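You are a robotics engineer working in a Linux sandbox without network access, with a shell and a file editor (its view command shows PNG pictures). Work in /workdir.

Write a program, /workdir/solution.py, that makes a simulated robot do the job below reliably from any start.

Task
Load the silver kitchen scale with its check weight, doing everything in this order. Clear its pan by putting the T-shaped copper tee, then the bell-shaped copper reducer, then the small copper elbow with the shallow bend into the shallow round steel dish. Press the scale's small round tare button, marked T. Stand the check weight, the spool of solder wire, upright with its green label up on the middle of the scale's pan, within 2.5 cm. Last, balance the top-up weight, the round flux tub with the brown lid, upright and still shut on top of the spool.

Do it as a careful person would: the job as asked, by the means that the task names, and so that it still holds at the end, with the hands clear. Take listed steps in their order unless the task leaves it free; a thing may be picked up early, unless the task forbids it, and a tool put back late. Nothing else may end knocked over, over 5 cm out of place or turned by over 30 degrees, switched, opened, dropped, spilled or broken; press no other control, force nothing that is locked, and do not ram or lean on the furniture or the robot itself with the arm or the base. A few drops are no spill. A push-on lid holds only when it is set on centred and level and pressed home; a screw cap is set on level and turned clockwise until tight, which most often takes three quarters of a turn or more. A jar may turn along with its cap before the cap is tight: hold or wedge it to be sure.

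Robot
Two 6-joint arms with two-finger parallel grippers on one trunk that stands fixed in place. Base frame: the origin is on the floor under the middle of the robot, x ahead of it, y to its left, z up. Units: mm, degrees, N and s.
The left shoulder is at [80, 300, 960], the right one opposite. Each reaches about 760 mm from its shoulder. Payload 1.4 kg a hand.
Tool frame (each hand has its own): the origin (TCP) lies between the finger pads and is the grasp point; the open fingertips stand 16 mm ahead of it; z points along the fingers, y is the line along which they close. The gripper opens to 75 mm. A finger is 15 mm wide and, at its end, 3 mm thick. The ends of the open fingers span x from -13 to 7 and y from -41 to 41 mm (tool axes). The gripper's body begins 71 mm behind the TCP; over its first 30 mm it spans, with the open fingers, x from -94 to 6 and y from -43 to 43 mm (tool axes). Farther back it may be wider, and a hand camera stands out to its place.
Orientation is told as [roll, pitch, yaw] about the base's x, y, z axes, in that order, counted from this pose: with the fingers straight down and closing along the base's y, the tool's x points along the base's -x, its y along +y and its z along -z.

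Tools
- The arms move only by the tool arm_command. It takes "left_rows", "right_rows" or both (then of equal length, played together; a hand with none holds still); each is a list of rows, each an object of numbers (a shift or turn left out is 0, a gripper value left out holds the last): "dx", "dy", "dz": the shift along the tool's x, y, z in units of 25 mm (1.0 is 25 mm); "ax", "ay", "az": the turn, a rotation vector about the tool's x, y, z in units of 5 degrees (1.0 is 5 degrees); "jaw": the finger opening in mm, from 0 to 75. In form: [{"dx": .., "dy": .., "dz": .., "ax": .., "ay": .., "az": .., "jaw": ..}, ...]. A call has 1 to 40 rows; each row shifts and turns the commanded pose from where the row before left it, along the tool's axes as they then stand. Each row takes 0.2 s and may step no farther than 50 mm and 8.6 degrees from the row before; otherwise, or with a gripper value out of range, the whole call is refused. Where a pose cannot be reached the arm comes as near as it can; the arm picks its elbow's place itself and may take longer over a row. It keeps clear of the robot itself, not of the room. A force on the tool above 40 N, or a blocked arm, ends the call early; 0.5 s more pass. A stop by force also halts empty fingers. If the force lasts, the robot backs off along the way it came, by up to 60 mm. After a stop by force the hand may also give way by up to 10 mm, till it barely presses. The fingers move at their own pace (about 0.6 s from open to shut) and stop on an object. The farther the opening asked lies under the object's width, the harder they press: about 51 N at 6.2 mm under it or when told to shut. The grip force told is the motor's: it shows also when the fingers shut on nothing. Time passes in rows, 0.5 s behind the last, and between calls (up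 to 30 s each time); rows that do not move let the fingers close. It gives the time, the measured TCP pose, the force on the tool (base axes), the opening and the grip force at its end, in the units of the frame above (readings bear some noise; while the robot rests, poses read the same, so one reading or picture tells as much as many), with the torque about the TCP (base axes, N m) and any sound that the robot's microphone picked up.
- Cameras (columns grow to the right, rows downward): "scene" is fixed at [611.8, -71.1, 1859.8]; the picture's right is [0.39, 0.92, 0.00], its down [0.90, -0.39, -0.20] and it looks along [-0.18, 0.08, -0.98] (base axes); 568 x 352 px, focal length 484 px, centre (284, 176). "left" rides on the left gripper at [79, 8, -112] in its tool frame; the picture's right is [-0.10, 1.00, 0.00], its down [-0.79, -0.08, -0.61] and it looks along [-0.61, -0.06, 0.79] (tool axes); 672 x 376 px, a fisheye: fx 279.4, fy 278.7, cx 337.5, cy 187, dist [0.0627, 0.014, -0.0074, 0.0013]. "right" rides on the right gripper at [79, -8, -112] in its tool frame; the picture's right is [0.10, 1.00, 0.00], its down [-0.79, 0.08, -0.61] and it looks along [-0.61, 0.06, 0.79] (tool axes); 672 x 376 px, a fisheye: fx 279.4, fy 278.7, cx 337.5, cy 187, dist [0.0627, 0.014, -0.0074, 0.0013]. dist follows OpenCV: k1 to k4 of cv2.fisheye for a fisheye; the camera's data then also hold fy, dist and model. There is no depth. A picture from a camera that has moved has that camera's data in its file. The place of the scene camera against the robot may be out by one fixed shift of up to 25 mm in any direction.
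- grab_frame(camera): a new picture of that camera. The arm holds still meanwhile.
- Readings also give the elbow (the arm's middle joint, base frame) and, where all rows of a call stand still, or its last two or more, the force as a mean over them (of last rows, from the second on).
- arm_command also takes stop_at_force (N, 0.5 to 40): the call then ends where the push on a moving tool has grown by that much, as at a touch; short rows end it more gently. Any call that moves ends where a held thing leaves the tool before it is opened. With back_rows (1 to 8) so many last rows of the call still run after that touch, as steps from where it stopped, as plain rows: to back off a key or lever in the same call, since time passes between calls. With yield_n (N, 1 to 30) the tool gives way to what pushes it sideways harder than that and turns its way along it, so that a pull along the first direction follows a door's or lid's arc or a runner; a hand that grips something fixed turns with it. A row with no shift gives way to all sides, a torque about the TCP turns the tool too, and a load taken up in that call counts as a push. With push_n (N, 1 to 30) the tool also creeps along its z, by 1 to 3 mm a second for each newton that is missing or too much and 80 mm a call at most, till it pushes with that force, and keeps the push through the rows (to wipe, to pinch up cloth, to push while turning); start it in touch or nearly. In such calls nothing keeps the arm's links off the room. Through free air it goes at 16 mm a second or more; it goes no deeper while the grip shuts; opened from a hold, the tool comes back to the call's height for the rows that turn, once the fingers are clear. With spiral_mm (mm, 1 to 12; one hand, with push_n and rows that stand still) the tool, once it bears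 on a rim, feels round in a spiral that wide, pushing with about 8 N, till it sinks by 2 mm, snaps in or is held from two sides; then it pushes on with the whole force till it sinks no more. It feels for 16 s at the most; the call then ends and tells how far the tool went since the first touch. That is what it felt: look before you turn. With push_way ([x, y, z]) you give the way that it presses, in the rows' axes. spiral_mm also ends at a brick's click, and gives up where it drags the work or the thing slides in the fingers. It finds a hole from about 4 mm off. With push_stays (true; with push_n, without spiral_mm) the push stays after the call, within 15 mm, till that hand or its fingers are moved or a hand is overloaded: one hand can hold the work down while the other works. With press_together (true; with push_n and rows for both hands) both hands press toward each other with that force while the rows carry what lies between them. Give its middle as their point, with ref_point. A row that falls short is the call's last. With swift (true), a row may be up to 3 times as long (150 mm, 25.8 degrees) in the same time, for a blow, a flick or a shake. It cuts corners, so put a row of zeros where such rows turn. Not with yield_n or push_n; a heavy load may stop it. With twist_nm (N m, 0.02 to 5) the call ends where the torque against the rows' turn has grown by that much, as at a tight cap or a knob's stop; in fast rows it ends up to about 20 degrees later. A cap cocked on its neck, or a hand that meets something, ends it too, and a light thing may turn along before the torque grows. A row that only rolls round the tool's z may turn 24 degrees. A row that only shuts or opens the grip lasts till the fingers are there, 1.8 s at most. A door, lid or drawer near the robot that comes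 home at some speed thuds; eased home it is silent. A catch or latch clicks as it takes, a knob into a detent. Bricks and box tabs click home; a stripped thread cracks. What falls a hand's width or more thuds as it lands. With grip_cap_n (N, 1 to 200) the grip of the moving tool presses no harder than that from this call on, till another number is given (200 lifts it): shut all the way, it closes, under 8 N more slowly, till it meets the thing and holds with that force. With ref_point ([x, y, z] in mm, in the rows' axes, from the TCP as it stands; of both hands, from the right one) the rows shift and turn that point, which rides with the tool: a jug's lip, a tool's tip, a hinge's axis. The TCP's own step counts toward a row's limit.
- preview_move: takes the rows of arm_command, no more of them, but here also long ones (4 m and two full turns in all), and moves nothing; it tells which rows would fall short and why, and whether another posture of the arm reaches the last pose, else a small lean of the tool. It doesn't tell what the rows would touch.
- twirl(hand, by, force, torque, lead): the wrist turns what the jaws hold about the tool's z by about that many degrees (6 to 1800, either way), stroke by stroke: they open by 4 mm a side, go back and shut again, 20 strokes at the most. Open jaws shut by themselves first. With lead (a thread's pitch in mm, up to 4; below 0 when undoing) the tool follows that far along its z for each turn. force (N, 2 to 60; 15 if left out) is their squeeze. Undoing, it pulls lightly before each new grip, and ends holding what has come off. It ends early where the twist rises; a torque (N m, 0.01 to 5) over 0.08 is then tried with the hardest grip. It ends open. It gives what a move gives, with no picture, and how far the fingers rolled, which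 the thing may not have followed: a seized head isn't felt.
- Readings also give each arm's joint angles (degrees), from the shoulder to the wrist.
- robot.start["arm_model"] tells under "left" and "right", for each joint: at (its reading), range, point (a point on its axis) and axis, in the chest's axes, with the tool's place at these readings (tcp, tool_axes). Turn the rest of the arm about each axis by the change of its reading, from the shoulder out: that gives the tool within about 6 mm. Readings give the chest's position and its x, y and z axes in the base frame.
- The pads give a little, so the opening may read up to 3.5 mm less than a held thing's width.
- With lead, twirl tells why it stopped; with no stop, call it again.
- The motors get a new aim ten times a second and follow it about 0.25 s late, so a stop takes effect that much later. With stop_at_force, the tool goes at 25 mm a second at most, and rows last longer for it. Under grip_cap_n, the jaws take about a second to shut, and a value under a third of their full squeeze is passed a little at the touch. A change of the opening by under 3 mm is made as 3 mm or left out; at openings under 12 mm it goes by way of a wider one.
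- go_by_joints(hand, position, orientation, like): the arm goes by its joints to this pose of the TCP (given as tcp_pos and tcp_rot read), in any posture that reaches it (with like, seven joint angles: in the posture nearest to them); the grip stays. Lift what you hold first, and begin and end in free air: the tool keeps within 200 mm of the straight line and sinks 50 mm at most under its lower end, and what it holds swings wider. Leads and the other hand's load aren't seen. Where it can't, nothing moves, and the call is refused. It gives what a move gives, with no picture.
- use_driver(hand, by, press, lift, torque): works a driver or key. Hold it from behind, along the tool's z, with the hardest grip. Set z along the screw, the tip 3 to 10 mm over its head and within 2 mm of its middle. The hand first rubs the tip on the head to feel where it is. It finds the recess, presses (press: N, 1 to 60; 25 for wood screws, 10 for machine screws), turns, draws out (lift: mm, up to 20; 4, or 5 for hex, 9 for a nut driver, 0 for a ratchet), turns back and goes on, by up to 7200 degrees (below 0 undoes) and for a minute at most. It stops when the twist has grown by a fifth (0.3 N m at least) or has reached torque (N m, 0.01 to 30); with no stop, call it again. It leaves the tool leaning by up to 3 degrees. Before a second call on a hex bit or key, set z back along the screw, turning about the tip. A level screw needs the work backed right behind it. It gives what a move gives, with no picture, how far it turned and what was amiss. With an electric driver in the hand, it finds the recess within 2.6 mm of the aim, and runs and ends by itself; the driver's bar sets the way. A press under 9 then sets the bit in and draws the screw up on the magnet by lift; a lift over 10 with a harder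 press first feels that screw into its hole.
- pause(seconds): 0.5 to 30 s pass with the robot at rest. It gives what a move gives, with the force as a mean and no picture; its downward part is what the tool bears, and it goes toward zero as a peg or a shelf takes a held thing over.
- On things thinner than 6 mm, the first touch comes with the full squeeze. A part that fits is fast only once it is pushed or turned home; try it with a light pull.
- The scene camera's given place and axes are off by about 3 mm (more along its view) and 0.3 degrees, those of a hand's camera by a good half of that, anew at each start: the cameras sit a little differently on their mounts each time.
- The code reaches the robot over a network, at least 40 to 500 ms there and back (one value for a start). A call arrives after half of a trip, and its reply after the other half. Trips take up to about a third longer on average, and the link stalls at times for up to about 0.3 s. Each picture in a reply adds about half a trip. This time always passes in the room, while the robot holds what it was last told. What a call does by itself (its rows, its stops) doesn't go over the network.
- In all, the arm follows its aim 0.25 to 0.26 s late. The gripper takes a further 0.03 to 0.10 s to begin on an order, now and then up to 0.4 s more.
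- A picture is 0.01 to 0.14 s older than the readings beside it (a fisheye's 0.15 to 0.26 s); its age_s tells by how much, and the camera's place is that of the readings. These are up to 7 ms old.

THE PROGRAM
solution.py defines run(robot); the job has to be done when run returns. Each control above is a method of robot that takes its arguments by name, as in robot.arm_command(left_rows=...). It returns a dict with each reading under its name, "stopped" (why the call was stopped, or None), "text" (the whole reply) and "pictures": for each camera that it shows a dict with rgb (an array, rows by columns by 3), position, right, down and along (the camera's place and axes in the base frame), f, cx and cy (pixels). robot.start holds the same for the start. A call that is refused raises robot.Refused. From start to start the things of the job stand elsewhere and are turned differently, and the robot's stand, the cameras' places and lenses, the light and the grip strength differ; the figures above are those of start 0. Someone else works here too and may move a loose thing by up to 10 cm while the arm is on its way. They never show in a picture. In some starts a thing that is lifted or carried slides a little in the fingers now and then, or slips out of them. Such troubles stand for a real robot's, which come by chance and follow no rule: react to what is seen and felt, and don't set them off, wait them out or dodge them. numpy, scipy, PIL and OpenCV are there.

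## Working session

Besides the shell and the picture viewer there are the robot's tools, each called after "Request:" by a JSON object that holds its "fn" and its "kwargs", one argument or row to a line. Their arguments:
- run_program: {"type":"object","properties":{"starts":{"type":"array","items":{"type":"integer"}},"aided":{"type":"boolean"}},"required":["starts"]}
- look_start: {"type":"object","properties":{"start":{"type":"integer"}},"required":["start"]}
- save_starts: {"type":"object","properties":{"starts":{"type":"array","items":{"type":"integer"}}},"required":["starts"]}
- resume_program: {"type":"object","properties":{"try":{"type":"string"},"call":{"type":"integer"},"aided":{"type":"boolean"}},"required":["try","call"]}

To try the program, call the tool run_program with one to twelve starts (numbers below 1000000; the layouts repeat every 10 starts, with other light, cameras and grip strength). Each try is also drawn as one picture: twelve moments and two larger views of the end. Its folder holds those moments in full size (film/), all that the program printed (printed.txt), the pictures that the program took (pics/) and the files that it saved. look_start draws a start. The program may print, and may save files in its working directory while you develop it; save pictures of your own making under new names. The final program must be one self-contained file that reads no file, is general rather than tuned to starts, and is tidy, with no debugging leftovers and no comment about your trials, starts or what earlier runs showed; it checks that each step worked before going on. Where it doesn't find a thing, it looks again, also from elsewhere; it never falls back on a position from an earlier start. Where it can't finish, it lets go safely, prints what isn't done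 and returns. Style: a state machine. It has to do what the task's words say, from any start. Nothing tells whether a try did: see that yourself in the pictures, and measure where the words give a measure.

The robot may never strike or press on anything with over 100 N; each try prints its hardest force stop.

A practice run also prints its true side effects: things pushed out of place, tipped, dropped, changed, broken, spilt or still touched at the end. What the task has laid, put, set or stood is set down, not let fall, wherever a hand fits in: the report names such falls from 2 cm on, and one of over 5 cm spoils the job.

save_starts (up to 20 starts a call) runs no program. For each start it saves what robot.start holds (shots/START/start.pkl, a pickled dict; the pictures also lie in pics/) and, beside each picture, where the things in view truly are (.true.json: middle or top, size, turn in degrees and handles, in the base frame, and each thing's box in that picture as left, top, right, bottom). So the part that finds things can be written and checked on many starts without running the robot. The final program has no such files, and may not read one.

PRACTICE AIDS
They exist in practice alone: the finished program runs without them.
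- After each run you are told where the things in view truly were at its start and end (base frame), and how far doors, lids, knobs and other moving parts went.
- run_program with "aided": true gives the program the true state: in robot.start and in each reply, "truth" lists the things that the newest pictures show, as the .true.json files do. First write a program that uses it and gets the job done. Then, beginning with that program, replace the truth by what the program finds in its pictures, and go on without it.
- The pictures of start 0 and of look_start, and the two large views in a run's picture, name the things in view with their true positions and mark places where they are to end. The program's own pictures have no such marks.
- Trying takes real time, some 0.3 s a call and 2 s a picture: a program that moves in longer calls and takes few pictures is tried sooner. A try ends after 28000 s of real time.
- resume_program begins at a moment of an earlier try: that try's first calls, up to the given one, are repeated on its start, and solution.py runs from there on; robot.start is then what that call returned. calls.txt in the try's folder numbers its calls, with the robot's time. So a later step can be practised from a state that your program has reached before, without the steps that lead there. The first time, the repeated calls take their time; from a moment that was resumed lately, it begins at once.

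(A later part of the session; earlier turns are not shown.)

View /workdir/runs/045_start466/film.png

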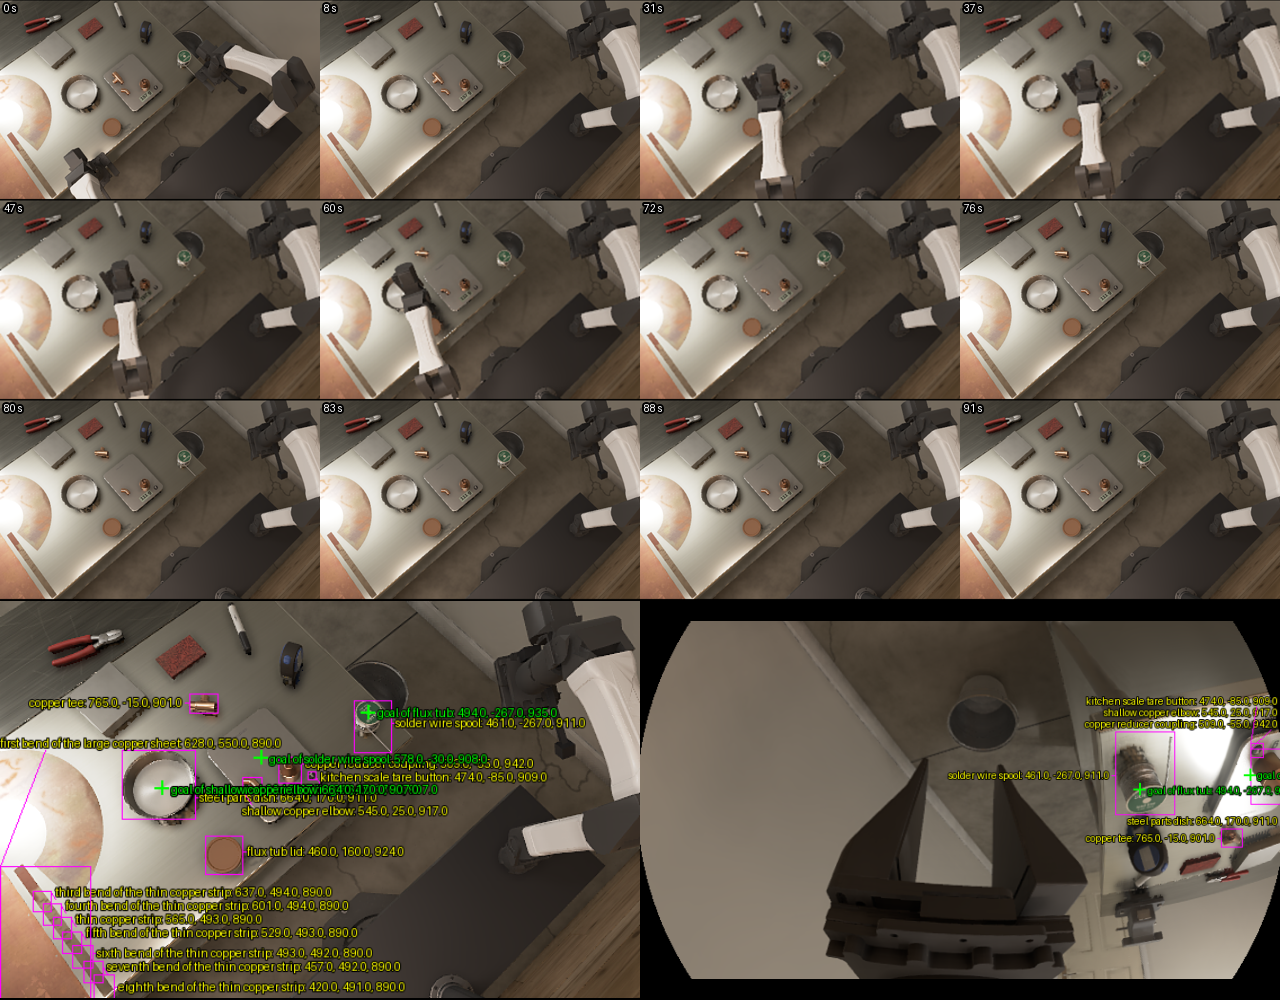

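```bash
cd /workdir && wc -l src/*.py && cat build.sh
```

```text
  159 src/a_geom.py
  174 src/b_things.py
  124 src/c_fit.py
   72 src/d_hand.py
  210 src/e_scene.py
  268 src/f_arm.py
  223 src/g_plan.py
  455 src/h_job.py
 1685 total
#!/bin/bash
# usage: build.sh [experiment tail]  (dev build with logging)
cd /workdir; cat src/[a-z]_*.py "$@" tmp/logwrap.py > solution.py; python3 -m py_compile solution.py
```

```bash
cd /workdir && cat src/g_plan.py
```

```text
# Planning grasps, places and ways

class Obstacles:
    """The things as solids: floors, which a hand or its load may come down to, and walls, which it must clear."""

    FAR = 40.0

    def __init__(self, things, level, stand=None):
        self.level, self.floors, self.walls = level, [], []
        for thing in things:
            reach = np.linalg.norm(thing.corners() - thing.middle(), axis=1).max() + self.FAR + 20
            bounds = thing, thing.middle(), reach
            if thing.name == "dish":
                self.floors.append((*bounds, [upright(0, DISH_BASE, DISH_FLOOR)]))
                self.walls.append((*bounds, [DishWall()]))
            else:
                (self.floors if thing.name in ("scale", stand) else self.walls).append((*bounds, thing.shapes))

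    def gaps(self, poses, balls):
        """For each pose of a body made of balls, its least distance to a floor and to a wall."""
        points, gaps = poses.world(balls[:, :3]), []
        for solids, gap in ((self.floors, points[..., 2] - self.level), (self.walls, np.full(points.shape[:-1], 99.0))):
            for thing, middle, reach, shapes in solids:
                near = (np.abs(points - middle) < reach).all(axis=-1) & (points[..., 2] < self.level + 150)
                own = thing.own(points[near])
                gap[near] = np.minimum(gap[near], np.min([shape.distance(own) for shape in shapes], axis=0))
            gaps.append(np.minimum((gap - balls[:, 3]).min(axis=-1), self.FAR))
        return gaps


def shortfall(value, wanted):
    return np.maximum(wanted - value, 0)


def reach_cost(arm, poses, lift):
    """What it costs that the arm is near its limits at these poses or just above them; endless beyond them."""
    near = poses[len(poses.p) // 2]
    spare = np.minimum(arm.spare(poses, near), arm.spare(poses.shifted(UP * lift), near))
    return np.where(spare < 4, np.inf, 0.004 * shortfall(spare, 35) ** 2)


def gap_cost(floor, wall, give=0):
    """What it costs to come this near to things, which may give way by some mm."""
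    cost = 0.15 * shortfall(wall, 7) ** 2 + 0.5 * shortfall(floor, 0) ** 2
    return np.where((floor + give < -0.5) | (wall + give < 0.5), np.inf, cost)


def cheapest(cost, count):
    order = np.argsort(cost)[:count]
    return order[np.isfinite(cost[order])]


# A way to take a thing: the spot between the fingers and the heading of their closing line in the thing's frame
# (None for a round thing), its width there, the point of the finger that comes to the spot, how far short of the
# spot that stays, how far the fingertips reach below it, and a cost.
Grip = namedtuple("Grip", "spot across width pad short depth cost")
TIP_PAD, FLAT_PAD, EDGE_PAD = vec(0, 0, 10), vec(-4, 0, 2), vec(-13, 0, 7)
GRIPS = {
    "tee": [Grip(vec(*spot, 0), across, width, TIP_PAD, 0, 9.8, cost) for spot, across, width, cost in (
        ((-2, 7), 90, 38, 0), ((19, 0), 90, 24, 1), ((-22, 0), 90, 17, 2), ((0, 0), 0, 58, 2), ((-2, 20), 0, 18, 2))],
    "elbow": [Grip(vec(*spot, 0), across, width, TIP_PAD, 0, 6.9, cost) for spot, across, width, cost in (
        ((-0.6, 1.5), 112.5, 21, 0), ((-11, 0), 90, 17, 0.7), ((7.6, 7.6), 135, 17, 0.7), ((-2.5, 6), 22.5, 40, 2))],
    "reducer": [Grip(vec(0, 0, 18), None, 43, FLAT_PAD, 0, 12, 0)],
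    "spool": [Grip(vec(0, 0, 21), None, 58, FLAT_PAD, 0, 12, 0)],
    "tub": [Grip(vec(0, 0, 30), None, 74, EDGE_PAD, 3, 20, 0)],
}
Grasp = namedtuple("Grasp", "cost pose opening width held")


def grasps(arm, bench, thing, near, give):
    """Ways for an arm to take a thing, the best first."""
    found = []
    obstacles = Obstacles(bench.but("tub") if thing.name == "tub" else bench.but(), bench["scale"].p[2])
    for grip in GRIPS[thing.name]:
        spot = thing.point(grip.spot)
        bearing, lying = arm.bearing(spot), abs(thing.R[2, 2]) < 0.5
        free = grip.across is None and not lying
        facing = heading(thing.R[:, 2]) if lying else heading(thing.R @ yawed(grip.across or 0)[:, 0]) + 90
        facing = bearing if free else bearing + wrap(facing - bearing, 180)
        skew, lean, tilt = grid(np.arange(-48, 49, 8) if free else np.arange(-20, 21, 5),
                                np.arange(34 if thing.name == "tub" else 10, 61, 3),
                                [0] if free else [0, -8, 8, -16, 16])
        axes = tool_axes(facing + skew, lean, tilt)
        for play in (7, 4, 2) if give else (10, 6):
            opening = min(grip.width + 2 * play, FULL_OPENING)
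            poses = Pose(spot - axes @ grip.pad - grip.short * yawed(facing + skew)[..., 0], axes)
            tips = poses.world(fingers(opening, [FINGER[0, 0]]).reshape(-1, 3))[..., 2].min(axis=1)
            poses.p[:, 2] += spot[2] - grip.depth - tips
            cost = (grip.cost + (0.02 if free else 0.06) * np.abs(skew) + 0.1 * np.abs(tilt)
                    + 0.03 * np.abs(lean - (42 if thing.name == "tub" else 30)) + 0.015 * shortfall(43, lean) ** 2
                    + 0.02 * shortfall(560, apart(spot, arm.linkage.base)) + reach_cost(arm, poses, 45))
            if near:
                cost += 0.05 * stride(near.twist_to(poses))
            best = cheapest(cost, 250)
            floor, wall = obstacles.gaps(poses[best], hand_balls(opening))
            cost = cost[best] + gap_cost(floor, wall, give)
            for k, total in zip(best[cheapest(cost, 40)], cost[cheapest(cost, 40)]):
                aligned = yawed(0 if free else skew[k])
                held = poses[k].inverse() @ Pose(spot + aligned @ (thing.p - spot), aligned @ thing.R)
                found.append(Grasp(total, poses[k], opening, grip.width, thing.at(held)))
    return sorted(found, key=lambda grasp: grasp.cost)


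def spots_for(bench, name):
    """Where the anchor of a thing may come to, at the height of the support, and the name of that support."""
    if name == "spool":
        return bench["scale"].world(PAN_MIDDLE[None]), "scale"
    if name == "tub":
        return bench["spool"].world(UP[None] * SPOOL_HEIGHT), "spool"
    offsets = np.column_stack(grid(np.arange(-48, 49, 6), np.arange(-48, 49, 6), [DISH_BASE]))
    return bench["dish"].p + offsets[np.hypot(*offsets[:, :2].T) < 48], "dish"


# The places in the dish (away from the arm, to its left) that leave room for what follows, and what a mm off costs.
PACKING = {"tee": (vec(0, 40, 0), 0.15), "reducer": (vec(28, -26, 0), 0.08), "elbow": (vec(-28, -15, 0), 0.01)}


def release_opening(width):
    return min(width + 8, FULL_OPENING)


Place = namedtuple("Place", "cost pose fall")


def placing(arm, bench, held, rest, width, near=None, limit=np.inf):
    """The best way, if one costs less than limit, to set a held thing down in about the attitude of rest.

    A fitting may be tipped a little, and is let go just above the dish's floor where the hand doesn't fit in.
    """
    spots, support = spots_for(bench, held.name)
    tips, rises = (vec(0, -10, 10, 20), [0, 12, 27]) if support == "dish" else (vec(0), [0])
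    level, balls = rest.R @ held.R.T, hand_balls(release_opening(width), held)
    tipped = about(LEFT, -np.radians(tips)) @ yawed(90 - heading(level[:, 1])) @ level
    foot, lowest = ((tipped[:, 2] @ (points - held.anchor()).T).min(axis=1) for points in (held.skin(), balls[:, :3]))
    index, skew, tip, rise = grid(np.arange(len(spots)), np.arange(-40, 41, 8), np.arange(len(tips)), rises)
    axes, fall = yawed(arm.bearing(spots[index]) + skew) @ tipped[tip], shortfall(lowest, foot)[tip] + rise
    poses = Pose(spots[index] - axes @ held.anchor() + np.outer(fall - foot[tip], UP), axes)
    cost = (0.02 * np.abs(skew) + (0.25 if held.name == "reducer" else 0.08) * np.abs(tips[tip])
            + 0.3 * fall + 0.4 * rise + 0.02 * shortfall(48, np.degrees(np.arccos(-axes[:, 2, 2]))) ** 2
            + reach_cost(arm, poses, 30 if support == "dish" else 15))
    if support == "dish":
        dish = bench["dish"].p
        cost += PACKING[held.name][1] * apart(spots[index], dish + yawed(arm.bearing(dish)) @ PACKING[held.name][0])
    if near:
        cost += 0.08 * stride(near.twist_to(poses))
    obstacles, best = Obstacles(bench.but(held.name), bench["scale"].p[2], support), None
    for batch in np.array_split(np.argsort(cost), len(cost) // 200 + 1):
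        if cost[batch[0]] >= limit:
            break
        total = cost[batch] + gap_cost(*obstacles.gaps(poses[batch], balls))
        if total.min() < limit:
            limit, k = total.min(), batch[np.argmin(total)]
            best = Place(limit, poses[k], fall[k])
    return best


def plan_transfer(arms, bench, thing, near=None, give=0):
    """The arm and the grasp with which a thing is best taken and set down at its goal.

    Where the fingers fit in nowhere, they may wedge themselves in between the thing and its neighbour.
    """
    limit, plan = np.inf, None
    for arm in arms:
        tried = []
        for grasp in grasps(arm, bench, thing, near, give):
            if len(tried) == 16 or grasp.cost >= limit:
                break
            if all(stride(grasp.pose.twist_to(other)) > 19 for other in tried):
                tried.append(grasp.pose)
                place = placing(arm, bench, grasp.held, thing, grasp.width, limit=limit - grasp.cost)
                if place:
                    limit, plan = grasp.cost + place.cost - 0.3, (arm, grasp)
    if not plan and give:
        raise Trouble(f"no way to bring the {thing.name} to its place")
    return plan or plan_transfer(arms, bench, thing, near, give=9)


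def plan_touch(arms, bench, spots, costs):
    """The arm and the pose with which the shut fingertips best come to one of these spots, each with its cost."""
    plans = []
    for arm in arms:
        index, skew, lean = grid(np.arange(len(spots)), np.arange(-30, 31, 10), np.arange(12, 56, 3))
        axes = tool_axes(arm.bearing(spots[index]) + skew, lean)
        poses = Pose(spots[index] - axes @ FINGERTIP, axes)
        wall = Obstacles(bench.but(), bench["scale"].p[2]).gaps(poses, hand_balls(0))[1]
        cost = costs[index] + 0.02 * np.abs(skew) + 0.05 * lean + reach_cost(arm, poses, 50) + gap_cost(0, wall)
        plans.append((cost.min(), arm, poses[np.argmin(cost)]))
    cost, arm, pose = min(plans, key=lambda plan: plan[0])
    if not np.isfinite(cost):
        raise Trouble("no room for the fingertips")
    return arm, pose


def route(arm, goal, balls, obstacles, margin):
    """Poses on the lowest way to the goal that keeps a margin: the straight line, lifted and drawn in as needed."""
    start = arm.pose
    twist = start.twist_to(goal)
    count = int(stride(twist) // 16) + 2
    line = start.moved(np.linspace(0, 1, count)[:, None] * twist)
    lift, pull = grid(np.arange(0, 131, 8), np.arange(0, 106, 15))
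    step = np.hypot(lift - lift[:, None], pull - pull[:, None])
    step = np.where(step > 23, np.inf, 0.002 * step ** 2)
    layers = []
    for k in range(count):
        offsets = np.outer(lift, UP) - np.outer(pull, yawed(arm.bearing(line.p[k]))[:, 0])
        poses = Pose(line.p[k] + offsets, np.tile(line.R[k], (len(lift), 1, 1)))
        gap = np.minimum(*obstacles.gaps(poses, balls))
        layers.append((poses, 0.012 * lift + 0.008 * pull + 0.1 * shortfall(gap, margin) ** 2
                       + 5 * shortfall(gap, 0) ** 2 + shortfall(arm.spare(poses, line[k]), 6) ** 2, gap))
    layers = layers[:1] * 5 + layers + layers[-1:] * 5
    total, sources = np.where(lift + pull == 0, 0, np.inf), []
    for _, cost, _ in layers[1:]:
        sources.append(np.argmin(total + step, axis=1))
        total = np.min(total + step, axis=1) + cost
    nodes = [0]
    for source in sources[::-1]:
        nodes.insert(0, source[nodes[0]])
    gaps = [gap[node] for (_, _, gap), node in zip(layers, nodes)]
    if min(gaps) < min(gaps[0], gaps[-1], 0) - 2:
        raise Trouble("the way is blocked")
    return [poses[node] for (poses, _, _), node in zip(layers, nodes)]
```

```bash
cd /workdir && cat src/h_job.py
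```

```text
# The job

SURVEY_ORDER = ["scale", "dish", "spool", "tub", "reducer", "tee", "elbow"]
STEPS = {"tee": "put the tee into the dish", "reducer": "put the reducer into the dish",
         "elbow": "put the elbow into the dish", "tare": "press the tare button",
         "spool": "stand the spool on the middle of the pan", "tub": "balance the tub on the spool"}
DESTINATION = {"tee": "dish", "reducer": "dish", "elbow": "dish", "spool": "scale", "tub": "spool"}
TOLERANCE = {"spool": 25.0, "tub": 24.0}

# How a thing is handled: the grip's cap and the weight (N), how high it is lifted and hovers over its place,
# and how far the fingers may be off when they shut: ahead, sideways and in height (mm).
Handling = namedtuple("Handling", "squeeze weight lift hover leeway")
HANDLING = {"tee": Handling(30, 0.6, 24, 34, vec(3.5, 4, 3)),
            "reducer": Handling(30, 0.8, 28, 34, vec(5, 5, 4)),
            "elbow": Handling(30, 0.2, 24, 34, vec(3.5, 4, 3)),
            "spool": Handling(200, 4.6, 38, 20, vec(5, 5, 4)),
            "tub": Handling(200, 1.7, 24, 14, vec(5, 6, 6))}
PRESS_FORCE, EMPTY_WIDTH = 5.0, 5.0
TUB_NUDGE, TUB_OFF_CENTRE, DISH_PUSH = 5.0, 11.0, 54.0
MOST_TRIES = 8

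# How far a thing may be off from where it is believed to be, as the slack of fit().
AT_REST, IN_QUESTION, IN_HAND, IN_HAND_UNTURNED = (1, 0, 0, 1), (3, 0, 0, 5), (4, 5, 8, 8), (3, 4, 0, 0)


class Job:
    """The state machine: each state is a method that gives the next one."""

    def __init__(self, robot):
        self.robot, self.bench = robot, Bench()
        self.arms = [Arm(robot, side) for side in ("left", "right")]
        self.arm = self.step = self.grasp = self.held = self.origin = self.place = None
        self.tared, self.tries = False, Counter()

    def run(self):
        """Go from state to state. After trouble, free the hand in the gentlest way left, and start afresh."""
        state = self.clear_view
        fallbacks = {self.put_back: self.put_down, self.put_down: self.open_hand, self.open_hand: self.rise}
        while state:
            try:
                state = state()
            except Exception as trouble:
                print(f"Trouble in {state.__name__} ({self.step}): {trouble}")
                self.tries["trouble"] += 1
                given_up = self.tries["trouble"] > 4 * MOST_TRIES and state not in fallbacks and not self.held
                state = self.report() if given_up else fallbacks.get(state, self.put_back)

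    # Seeing

    def scene(self):
        """A new picture of the scene camera, blind where the arms are."""
        camera = Camera(self.robot.grab_frame(camera="scene")["pictures"]["scene"])
        for arm in self.arms:
            arm.hide_in(camera)
        return camera

    def load(self):
        return self.held.at(self.arm.pose @ self.held)

    def look(self, name=None):
        """Refine the hand's pose, the things and the load by the hand's camera.

        Gives the picture, and how sure it is that the named thing is where it should be. A fitting that has
        fallen may lie askew, so for it the colour is enough.
        """
        things, carried = self.bench.but(), [self.load()] if self.held else []
        slack = [IN_QUESTION if thing.name == name else AT_REST for thing in things]
        camera, fitted = self.arm.look(things + carried, slack + [IN_HAND] * len(carried))
        match, share = Outline(camera, fitted).agreement(camera, len(fitted))
        self.bench.things.update({thing.name: thing for thing, m in zip(fitted[:len(things)], match) if m > 0.2})
        if self.held:
            self.follow_load(camera)
        sureness = next((m for thing, m, s in zip(fitted, match, share) if thing.name == name and s > 0.15), 1)
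        if name in FITTINGS and self.tries[name] > 1:
            sureness = max(sureness, 0.35 * right_colour(camera, self.bench[name]))
        return camera, sureness

    def follow_load(self, camera):
        """Find the load, which may have slid down in the fingers. The spool's coil hides how it is tilted."""
        last, taken = self.load(), self.held.at(self.arm.pose @ self.grasp.held)
        room = taken.foot() - self.bench.level_under(taken.middle(), taken.name)
        slides = np.arange(0, min(room + 2, np.ptp(taken.corners()[:, 2]) - 8), 5)
        best, slack = 0.2, IN_HAND_UNTURNED if taken.name == "spool" else IN_HAND
        for thing in [last] + [taken.at(taken.shifted(-UP * slide)) for slide in slides]:
            match, share = settle(camera, thing, slack, self.bench.but())
            score = match - 0.003 * np.linalg.norm(thing.middle() - taken.middle())
            if score > best and share > 0.1:
                best, self.held = score, thing.at(self.arm.pose.inverse() @ thing)

    def confirm(self, name):
        """Look at a thing; if it fits badly or may have fallen, see whether two cameras agree on a better pose.

        A large thing counts as unmoved while the scene camera sees those of its edges that the arm doesn't hide.
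        """
        for doubted in (name in FITTINGS and self.tries[name] > 1, False):
            camera, sureness = self.look(name)
            if sureness > CONVINCING[name] + 0.1 and not doubted:
                return
            views, known = (self.scene(), camera), self.bench[name]
            others = self.bench.but(name) + ([self.load()] if self.held else [])
            if name in ("scale", "dish") and settle(views[0], known.at(known), IN_QUESTION, others)[0] > 0.35:
                return
            places = [known.at(known)] + [self.bench.seek(view, name, others)[1] for view in views]
            scores = [sum(likeness(view, thing, others) for view in views) for thing in places]
            found = places[np.argmax(scores + vec(0.05, 0, 0))]
            if max(scores) < CONVINCING[name] + 0.05 and sureness < CONVINCING[name] + 0.1:
                break
            if apart(found.middle(), known.middle()) < 8 and abs(found.R[2, 2] - known.R[2, 2]) < 0.2:
                return
            print(f"Found the {name} in a new pose.")
            self.bench.put(found)
        raise Trouble(f"lost sight of the {name}")

    def holding(self):
        return self.held and self.arm.width > EMPTY_WIDTH

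    def done(self, step, leeway=0):
        """Whether a step's result holds, by what was last seen or heard.

        Before the tub is taken up, both middles of the spool have to be well within the measure.
        """
        if step == "tare":
            return self.tared
        if not {step, DESTINATION[step]} <= set(self.bench.things) or step in self.bench.missing:
            return False
        thing, goal = self.bench[step], spots_for(self.bench, step)[0][0]
        if step in FITTINGS:
            return self.bench.in_dish(thing.middle())
        if step == "spool" and self.tries["spool"] < MOST_TRIES / 2 and not self.tries["tub"]:
            return apart(thing.world(SPOOL_MIDDLES), goal).max() < TOLERANCE[step] - 2
        return apart(thing.p, goal) < TOLERANCE[step] + leeway

    # Moving

    def travel(self, goal, margin=18, speed=130):
        """Take the hand and its load to a pose, clear of the things."""
        obstacles = Obstacles(self.bench.but(), self.bench["scale"].p[2])
        opening = self.arm.width if self.held else max(self.arm.width, self.arm.jaw)
        self.arm.go(*route(self.arm, goal, hand_balls(opening, self.held), obstacles, margin), speed=speed)

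    def park(self, arm):
        """Take a hand up and aside, out of the scene camera's view of the work."""
        azimuth = np.sign(arm.linkage.base[1]) * (30 + 8 * min(self.bench.searches, 3))
        goal = Pose(arm.linkage.base + 250 * yawed(azimuth)[:, 0] + 90 * UP, tool_axes(azimuth, 15))
        if np.linalg.norm(goal.p - arm.pose.p) < 25:
            return
        arm.jaw = FULL_OPENING / 2
        if arm is self.arm:
            self.travel(goal, margin=30, speed=170)
        else:
            arm.go(arm.pose.shifted(UP * shortfall(arm.pose.p[2], goal.p[2] - 70)), goal, speed=170)

    def lookout(self, point):
        """Bring the hand to a safe height, from where its camera sees round a point, and look."""
        azimuth = self.arm.bearing(point)
        out = np.clip(apart(point, self.arm.linkage.base) - 190, 240, 380)
        place = np.r_[self.arm.linkage.base[:2], self.bench["scale"].p[2] + 145] + out * yawed(azimuth)[:, 0]
        self.arm.go(Pose(place, tool_axes(azimuth, 20)), speed=170)
        return self.look()[0]

    def find_hand(self):
        """Before an arm comes near anything, learn from a lookout where its hand truly is."""
        if not self.arm.error.sights:
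            self.lookout(self.bench["scale"].p)
        if not self.arm.error.sights:
            raise Trouble("the hand's camera does not find the things")

    @staticmethod
    def backed_off(pose, way):
        return pose.shifted(way * (0.25 * UP - pose.R[:, 2]))

    @staticmethod
    def level_back(pose, way):
        return pose.shifted(-way * yawed(heading(pose.R[:, 2]))[:, 0])

    def withdraw(self, way):
        self.arm.go(self.backed_off(self.arm.pose, way), speed=45)

    def slide_off_lid(self):
        """The open fingers may cling to the tub's lid: push them down its side, which holds it on its support."""
        start = self.arm.pose.p - self.bench["tub"].p
        room = self.arm.pose.point(FINGERTIP)[2] - self.bench.ground(self.bench["tub"].p)
        for force in (3, 3.5, 4.5, 6):
            self.arm.push(-UP * force)
            self.confirm("tub")
            if np.linalg.norm(self.arm.pose.p - self.bench["tub"].p - start) > min(13, room - 3):
                return
        raise Trouble("the tub clings to the fingers")

    def release(self, opening):
        """Open the fingers and draw them away."""
        on_lid = self.step == "tub" and self.arm.width > LID_RADIUS * 1.9
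        self.arm.grip(opening)
        if on_lid:
            self.slide_off_lid()
        self.withdraw(40)

    def point_at(self, name, spots, costs):
        """Lower the shut fingertips to the best of these spots by a thing, with looks on the way."""
        self.arm, pose = plan_touch(self.arms, self.bench, spots, costs)
        relative = self.bench[name].inverse() @ pose
        self.find_hand()
        self.arm.jaw = 0
        for height in (50, 14):
            self.travel((self.bench[name] @ relative).shifted(UP * height), margin=height / 2, speed=2.5 * height)
            self.confirm(name)
        self.arm.go(self.bench[name] @ relative, speed=15, touching=True)

    def check_load(self):
        if self.arm.width < max(self.grasp.width - 12, EMPTY_WIDTH):
            raise Trouble(f"the {self.step} has slipped in the fingers")

    # States

    def clear_view(self):
        """Park both hands."""
        for arm in self.arms:
            self.park(arm)
        self.arm = None
        return self.survey

    def survey(self):
        """Find all things in the scene camera's picture; the spool last, as the tub may hide it."""
        camera = self.scene()
        self.bench.survey(camera, [name for name in SURVEY_ORDER if name != "spool"])
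        if not self.done("tub") and "scale" not in self.bench.missing:
            self.bench.survey(camera, ["spool"])
        return self.choose_step

    def choose_step(self):
        """Take up the first step whose result doesn't hold."""
        self.step = next((step for step in STEPS if not self.done(step)), None)
        if self.step is None or self.step == "spool" and self.done("tub"):
            centred = apart(self.bench["tub"].p, self.bench["spool"].p) < TUB_OFF_CENTRE
            return self.report if centred or self.tries["centre"] > 1 else self.centre_tub
        if {"scale", self.step, DESTINATION.get(self.step)} & self.bench.missing:
            return self.search
        self.tries[self.step] += 1
        if self.tries[self.step] > MOST_TRIES:
            return self.report
        if self.step in FITTINGS and self.bench.against_dish(self.step) and not self.tries["room"]:
            return self.make_room
        return self.press if self.step == "tare" else self.approach

    def search(self):
        """Look for what the scene camera didn't show from the hands' cameras, then from it once more."""
        names = [name for name in SURVEY_ORDER if name in self.bench.missing]
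        print("Not seen:", ", ".join(names))
        self.bench.searches += 1
        if self.bench.searches > MOST_TRIES:
            return self.report
        for self.arm in self.arms if "scale" in self.bench.things else []:
            self.find_hand()
            camera = self.lookout(self.bench.things.get(names[0], self.bench["scale"]).p)
            self.bench.survey(camera, [name for name in names if name in self.bench.missing])
            self.park(self.arm)
            if not self.bench.missing:
                return self.choose_step
        return self.clear_view

    def approach(self):
        """Close in on the thing in stages, with a look and a new plan at each."""
        self.arm, self.grasp = plan_transfer(self.arms, self.bench, self.bench[self.step])
        self.find_hand()
        for way, margin in ((65, 25), (24, 8)):
            for _ in range(3):
                self.arm.jaw, before = self.grasp.opening, self.grasp.pose
                self.travel(self.backed_off(before, way), margin, speed=2 * way)
                self.confirm(self.step)
                self.grasp = plan_transfer([self.arm], self.bench, self.bench[self.step], before)[1]
                if stride(before.twist_to(self.grasp.pose)) < way / 2:
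                    break
        return self.take

    def take(self):
        """Bring the fingers round the thing, check that they are there, and shut them.

        The tub's lid is wider than the jaws: they come at it level, nudge it till it lies against both, and pinch it.
        """
        arm, name = self.arm, self.step
        relative = self.bench[name].inverse() @ self.grasp.pose
        retries = 0 if name == "tub" else self.tries[name] - 1
        leeway = HANDLING[name].leeway + 1.5 * retries
        for attempt in range(5):
            goal = self.bench[name] @ relative
            arm.go(*[self.level_back(goal, way) for way in ((12, -TUB_NUDGE) if name == "tub" else (0,))], speed=25)
            if self.look(name)[1] < CONVINCING[name] - 0.1:
                raise Trouble(f"the {name} is not between the fingers")
            goal = self.bench[name] @ relative
            if np.all(np.abs((goal.p - arm.pose.p) @ yawed(heading(goal.R[:, 2]))) < leeway + attempt / 2):
                break
            if name != "tub":
                self.withdraw(16)
        else:
            raise Trouble("the hand does not come to its place")
        arm.grip(0, HANDLING[name].squeeze)
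        if retries and name in FITTINGS and 14 < arm.width < self.grasp.opening - 2:
            self.grasp = self.grasp._replace(width=arm.width)
        if abs(arm.width - self.grasp.width) > (1.5 if name == "tub" else 7):
            raise Trouble(f"the fingers shut to {arm.width:.0f} mm instead of {self.grasp.width:.0f}")
        self.origin, self.held = self.bench.things.pop(name), self.grasp.held
        return self.lift

    def lift(self):
        """Raise the load straight up, and see that the soft arm has really got there.

        The move ends a little downward, as an arm that sags behind an upward move counts as blocked.
        """
        goal = self.arm.pose.shifted(UP * HANDLING[self.step].lift)
        self.arm.bear(HANDLING[self.step].weight, self.held.middle())
        for _ in range(3):
            self.arm.go(goal.shifted(UP * 10), goal, speed=35)
            self.check_load()
            if goal.p[2] - self.arm.pose.p[2] < 6:
                self.look()
                return self.carry
        raise Trouble(f"the {self.step} does not come up")

    def plan_place(self):
        """Plan where to set the load down, near the last plan; gives the pose that hovers over it."""
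        near = self.place and self.place.pose
        self.place = placing(self.arm, self.bench, self.held, self.origin, self.arm.width, near)
        if not self.place:
            raise Trouble(f"no way to set the {self.step} down with this grip")
        return self.place.pose.shifted(UP * HANDLING[self.step].hover)

    def carry(self):
        """Bring the load to just above its place, as a look from there confirms it."""
        self.place = None
        above = self.plan_place()
        for leeway in (9, 9, 12, 15, 18):
            self.travel(above, margin=18 if self.step == "spool" else 14, speed=80)
            self.check_load()
            self.confirm(DESTINATION[self.step])
            if self.step == "tub" and not self.done("spool", leeway=6):
                raise Trouble("the spool has left the middle of the pan")
            above = self.plan_place()
            if apart(above.p, self.arm.pose.p) < leeway and stride(above.twist_to(self.arm.pose)) < 3 * leeway:
                return self.set_down
        raise Trouble(f"the {self.step} does not come over its place")

    def set_down(self):
        """Lower the load, check that it is at its place, and ease it onto its support."""
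        self.arm.go(self.place.pose.shifted(UP * 10), self.place.pose.shifted(-UP * 2), speed=25, touching=True)
        self.check_load()
        self.confirm(DESTINATION[self.step])
        load, spots = self.load(), spots_for(self.bench, self.step)[0]
        if apart(spots, load.anchor()).min() > min(8 + 2 * self.tries[self.step, "missed"], 15):
            self.arm.go(self.arm.pose.shifted(UP * 16), speed=35)
            self.tries[self.step, "missed"] += 1
            if self.tries[self.step, "missed"] > MOST_TRIES:
                raise Trouble(f"the {self.step} keeps missing its place")
            return self.carry
        gap = load.foot() - spots[0, 2] - self.place.fall
        self.arm.bear(0)
        self.arm.go(self.arm.pose.shifted(-UP * np.clip(gap + 2, 2, 12)), speed=8, touching=True)
        return self.let_go

    def let_go(self):
        """Leave the load where it stands."""
        load = self.load()
        load.p[2] += self.bench.level_under(load.middle(), self.step) - load.foot()
        self.bench.things[self.step], self.held = load, None
        self.release(release_opening(self.arm.width))
        self.look(self.step)
        return self.clear_view

    def make_room(self):
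        """Slide the dish a little away from a fitting that has come to lie against it."""
        dish, turns = self.bench["dish"].p, np.arange(-45, 46, 9)
        ways = yawed(heading(dish - self.bench[self.step].middle()) + turns)[..., 0]
        self.tries["room"] += 1
        spots = dish - (DISH_RIM + 12) * ways + (DISH_DEPTH - 11) * UP
        self.point_at("dish", spots, 0.04 * np.abs(turns) + ways @ AHEAD)
        way = yawed(heading(self.bench["dish"].p - self.arm.pose.point(FINGERTIP)))[:, 0]
        self.arm.go(self.arm.pose.shifted(way * DISH_PUSH), speed=20, touching=True)
        self.arm.go(self.arm.pose.shifted(UP * 25 - way * 8), speed=35)
        return self.clear_view

    def centre_tub(self):
        """Nudge a tub that stands off the spool's middle toward it, with the shut fingertips."""
        self.tries["centre"] += 1
        tub, gaps = self.bench["tub"].p, np.arange(4, 30, 2)
        way = yawed(heading(self.bench["spool"].p - tub))[:, 0]
        self.point_at("tub", tub - np.outer(LID_RADIUS + gaps, way) + 4 * UP, 0.05 * gaps)
        self.look("tub")
        tub, spool = self.bench["tub"], self.bench["spool"]
        gap = Obstacles([tub], spool.p[2]).gaps(self.arm.pose, hand_balls(0))[1]
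        way = yawed(heading(spool.p - tub.p))[:, 0]
        self.arm.go(self.arm.pose.shifted(way * (gap + apart(tub.p, spool.p))), speed=12, touching=True)
        self.arm.go(self.arm.pose.shifted(UP * 10 - way * 20), speed=30)
        return self.clear_view

    def press(self):
        """Rest the fingertips on the button and push, harder on a later try, till it clicks."""
        self.point_at("scale", self.bench["scale"].world(BUTTON[None]), vec(0))
        self.tared = self.arm.heard("click")
        self.look("scale")
        tips = self.arm.pose.point(FINGERTIP)
        if apart(tips, self.bench["scale"].point(BUTTON)) < 5:
            self.arm.push(-UP * (PRESS_FORCE + 2 * min(self.tries["tare"], 5)))
            self.tared |= self.arm.heard("click")
        self.withdraw(40)
        return self.clear_view

    def put_back(self):
        """After trouble, bring what the hand still holds, however it hangs there, back to where it was taken from."""
        if self.held:
            self.arm.grip(0, HANDLING[self.step].squeeze)
        if not self.holding():
            return self.open_hand
        self.look()
        home = self.origin @ self.held.inverse()
        self.travel(home.shifted(UP * 14), margin=12, speed=80)
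        self.arm.go(home, speed=25, touching=True)
        return self.put_down

    def put_down(self):
        """Lower what the hand still holds onto whatever lies under it."""
        if not self.holding():
            return self.open_hand
        load = self.load()
        gap = load.foot() - self.bench.level_under(load.middle(), self.step)
        self.arm.go(self.arm.pose.shifted(-UP * max(gap, 0)), speed=25, touching=True)
        self.arm.bear(0)
        self.arm.go(self.arm.pose.shifted(-UP * 4), speed=8, touching=True)
        return self.let_go

    def open_hand(self):
        """Draw back a hand that has lost or missed its thing; fingers that are shut on nothing stay so."""
        if self.held:
            self.bench.things[self.step], self.held = self.load(), None
            self.bench.missing.add(self.step)
            self.arm.bear(0)
        if self.arm and self.grasp and self.arm.width > EMPTY_WIDTH:
            self.release(max(self.grasp.opening, self.arm.jaw))
        elif self.arm:
            self.withdraw(40)
        return self.clear_view

    def rise(self):
        """Take a hand that could not draw back straight up."""
        self.arm.go(self.arm.pose.shifted(UP * 60), speed=45)
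        return self.clear_view

    def report(self):
        """The last state: tell what isn't done."""
        undone = [words for step, words in STEPS.items() if not self.done(step)]
        print("Not done: " + "; ".join(undone) if undone else "The job is done.")


def run(robot):
    Job(robot).run()
```

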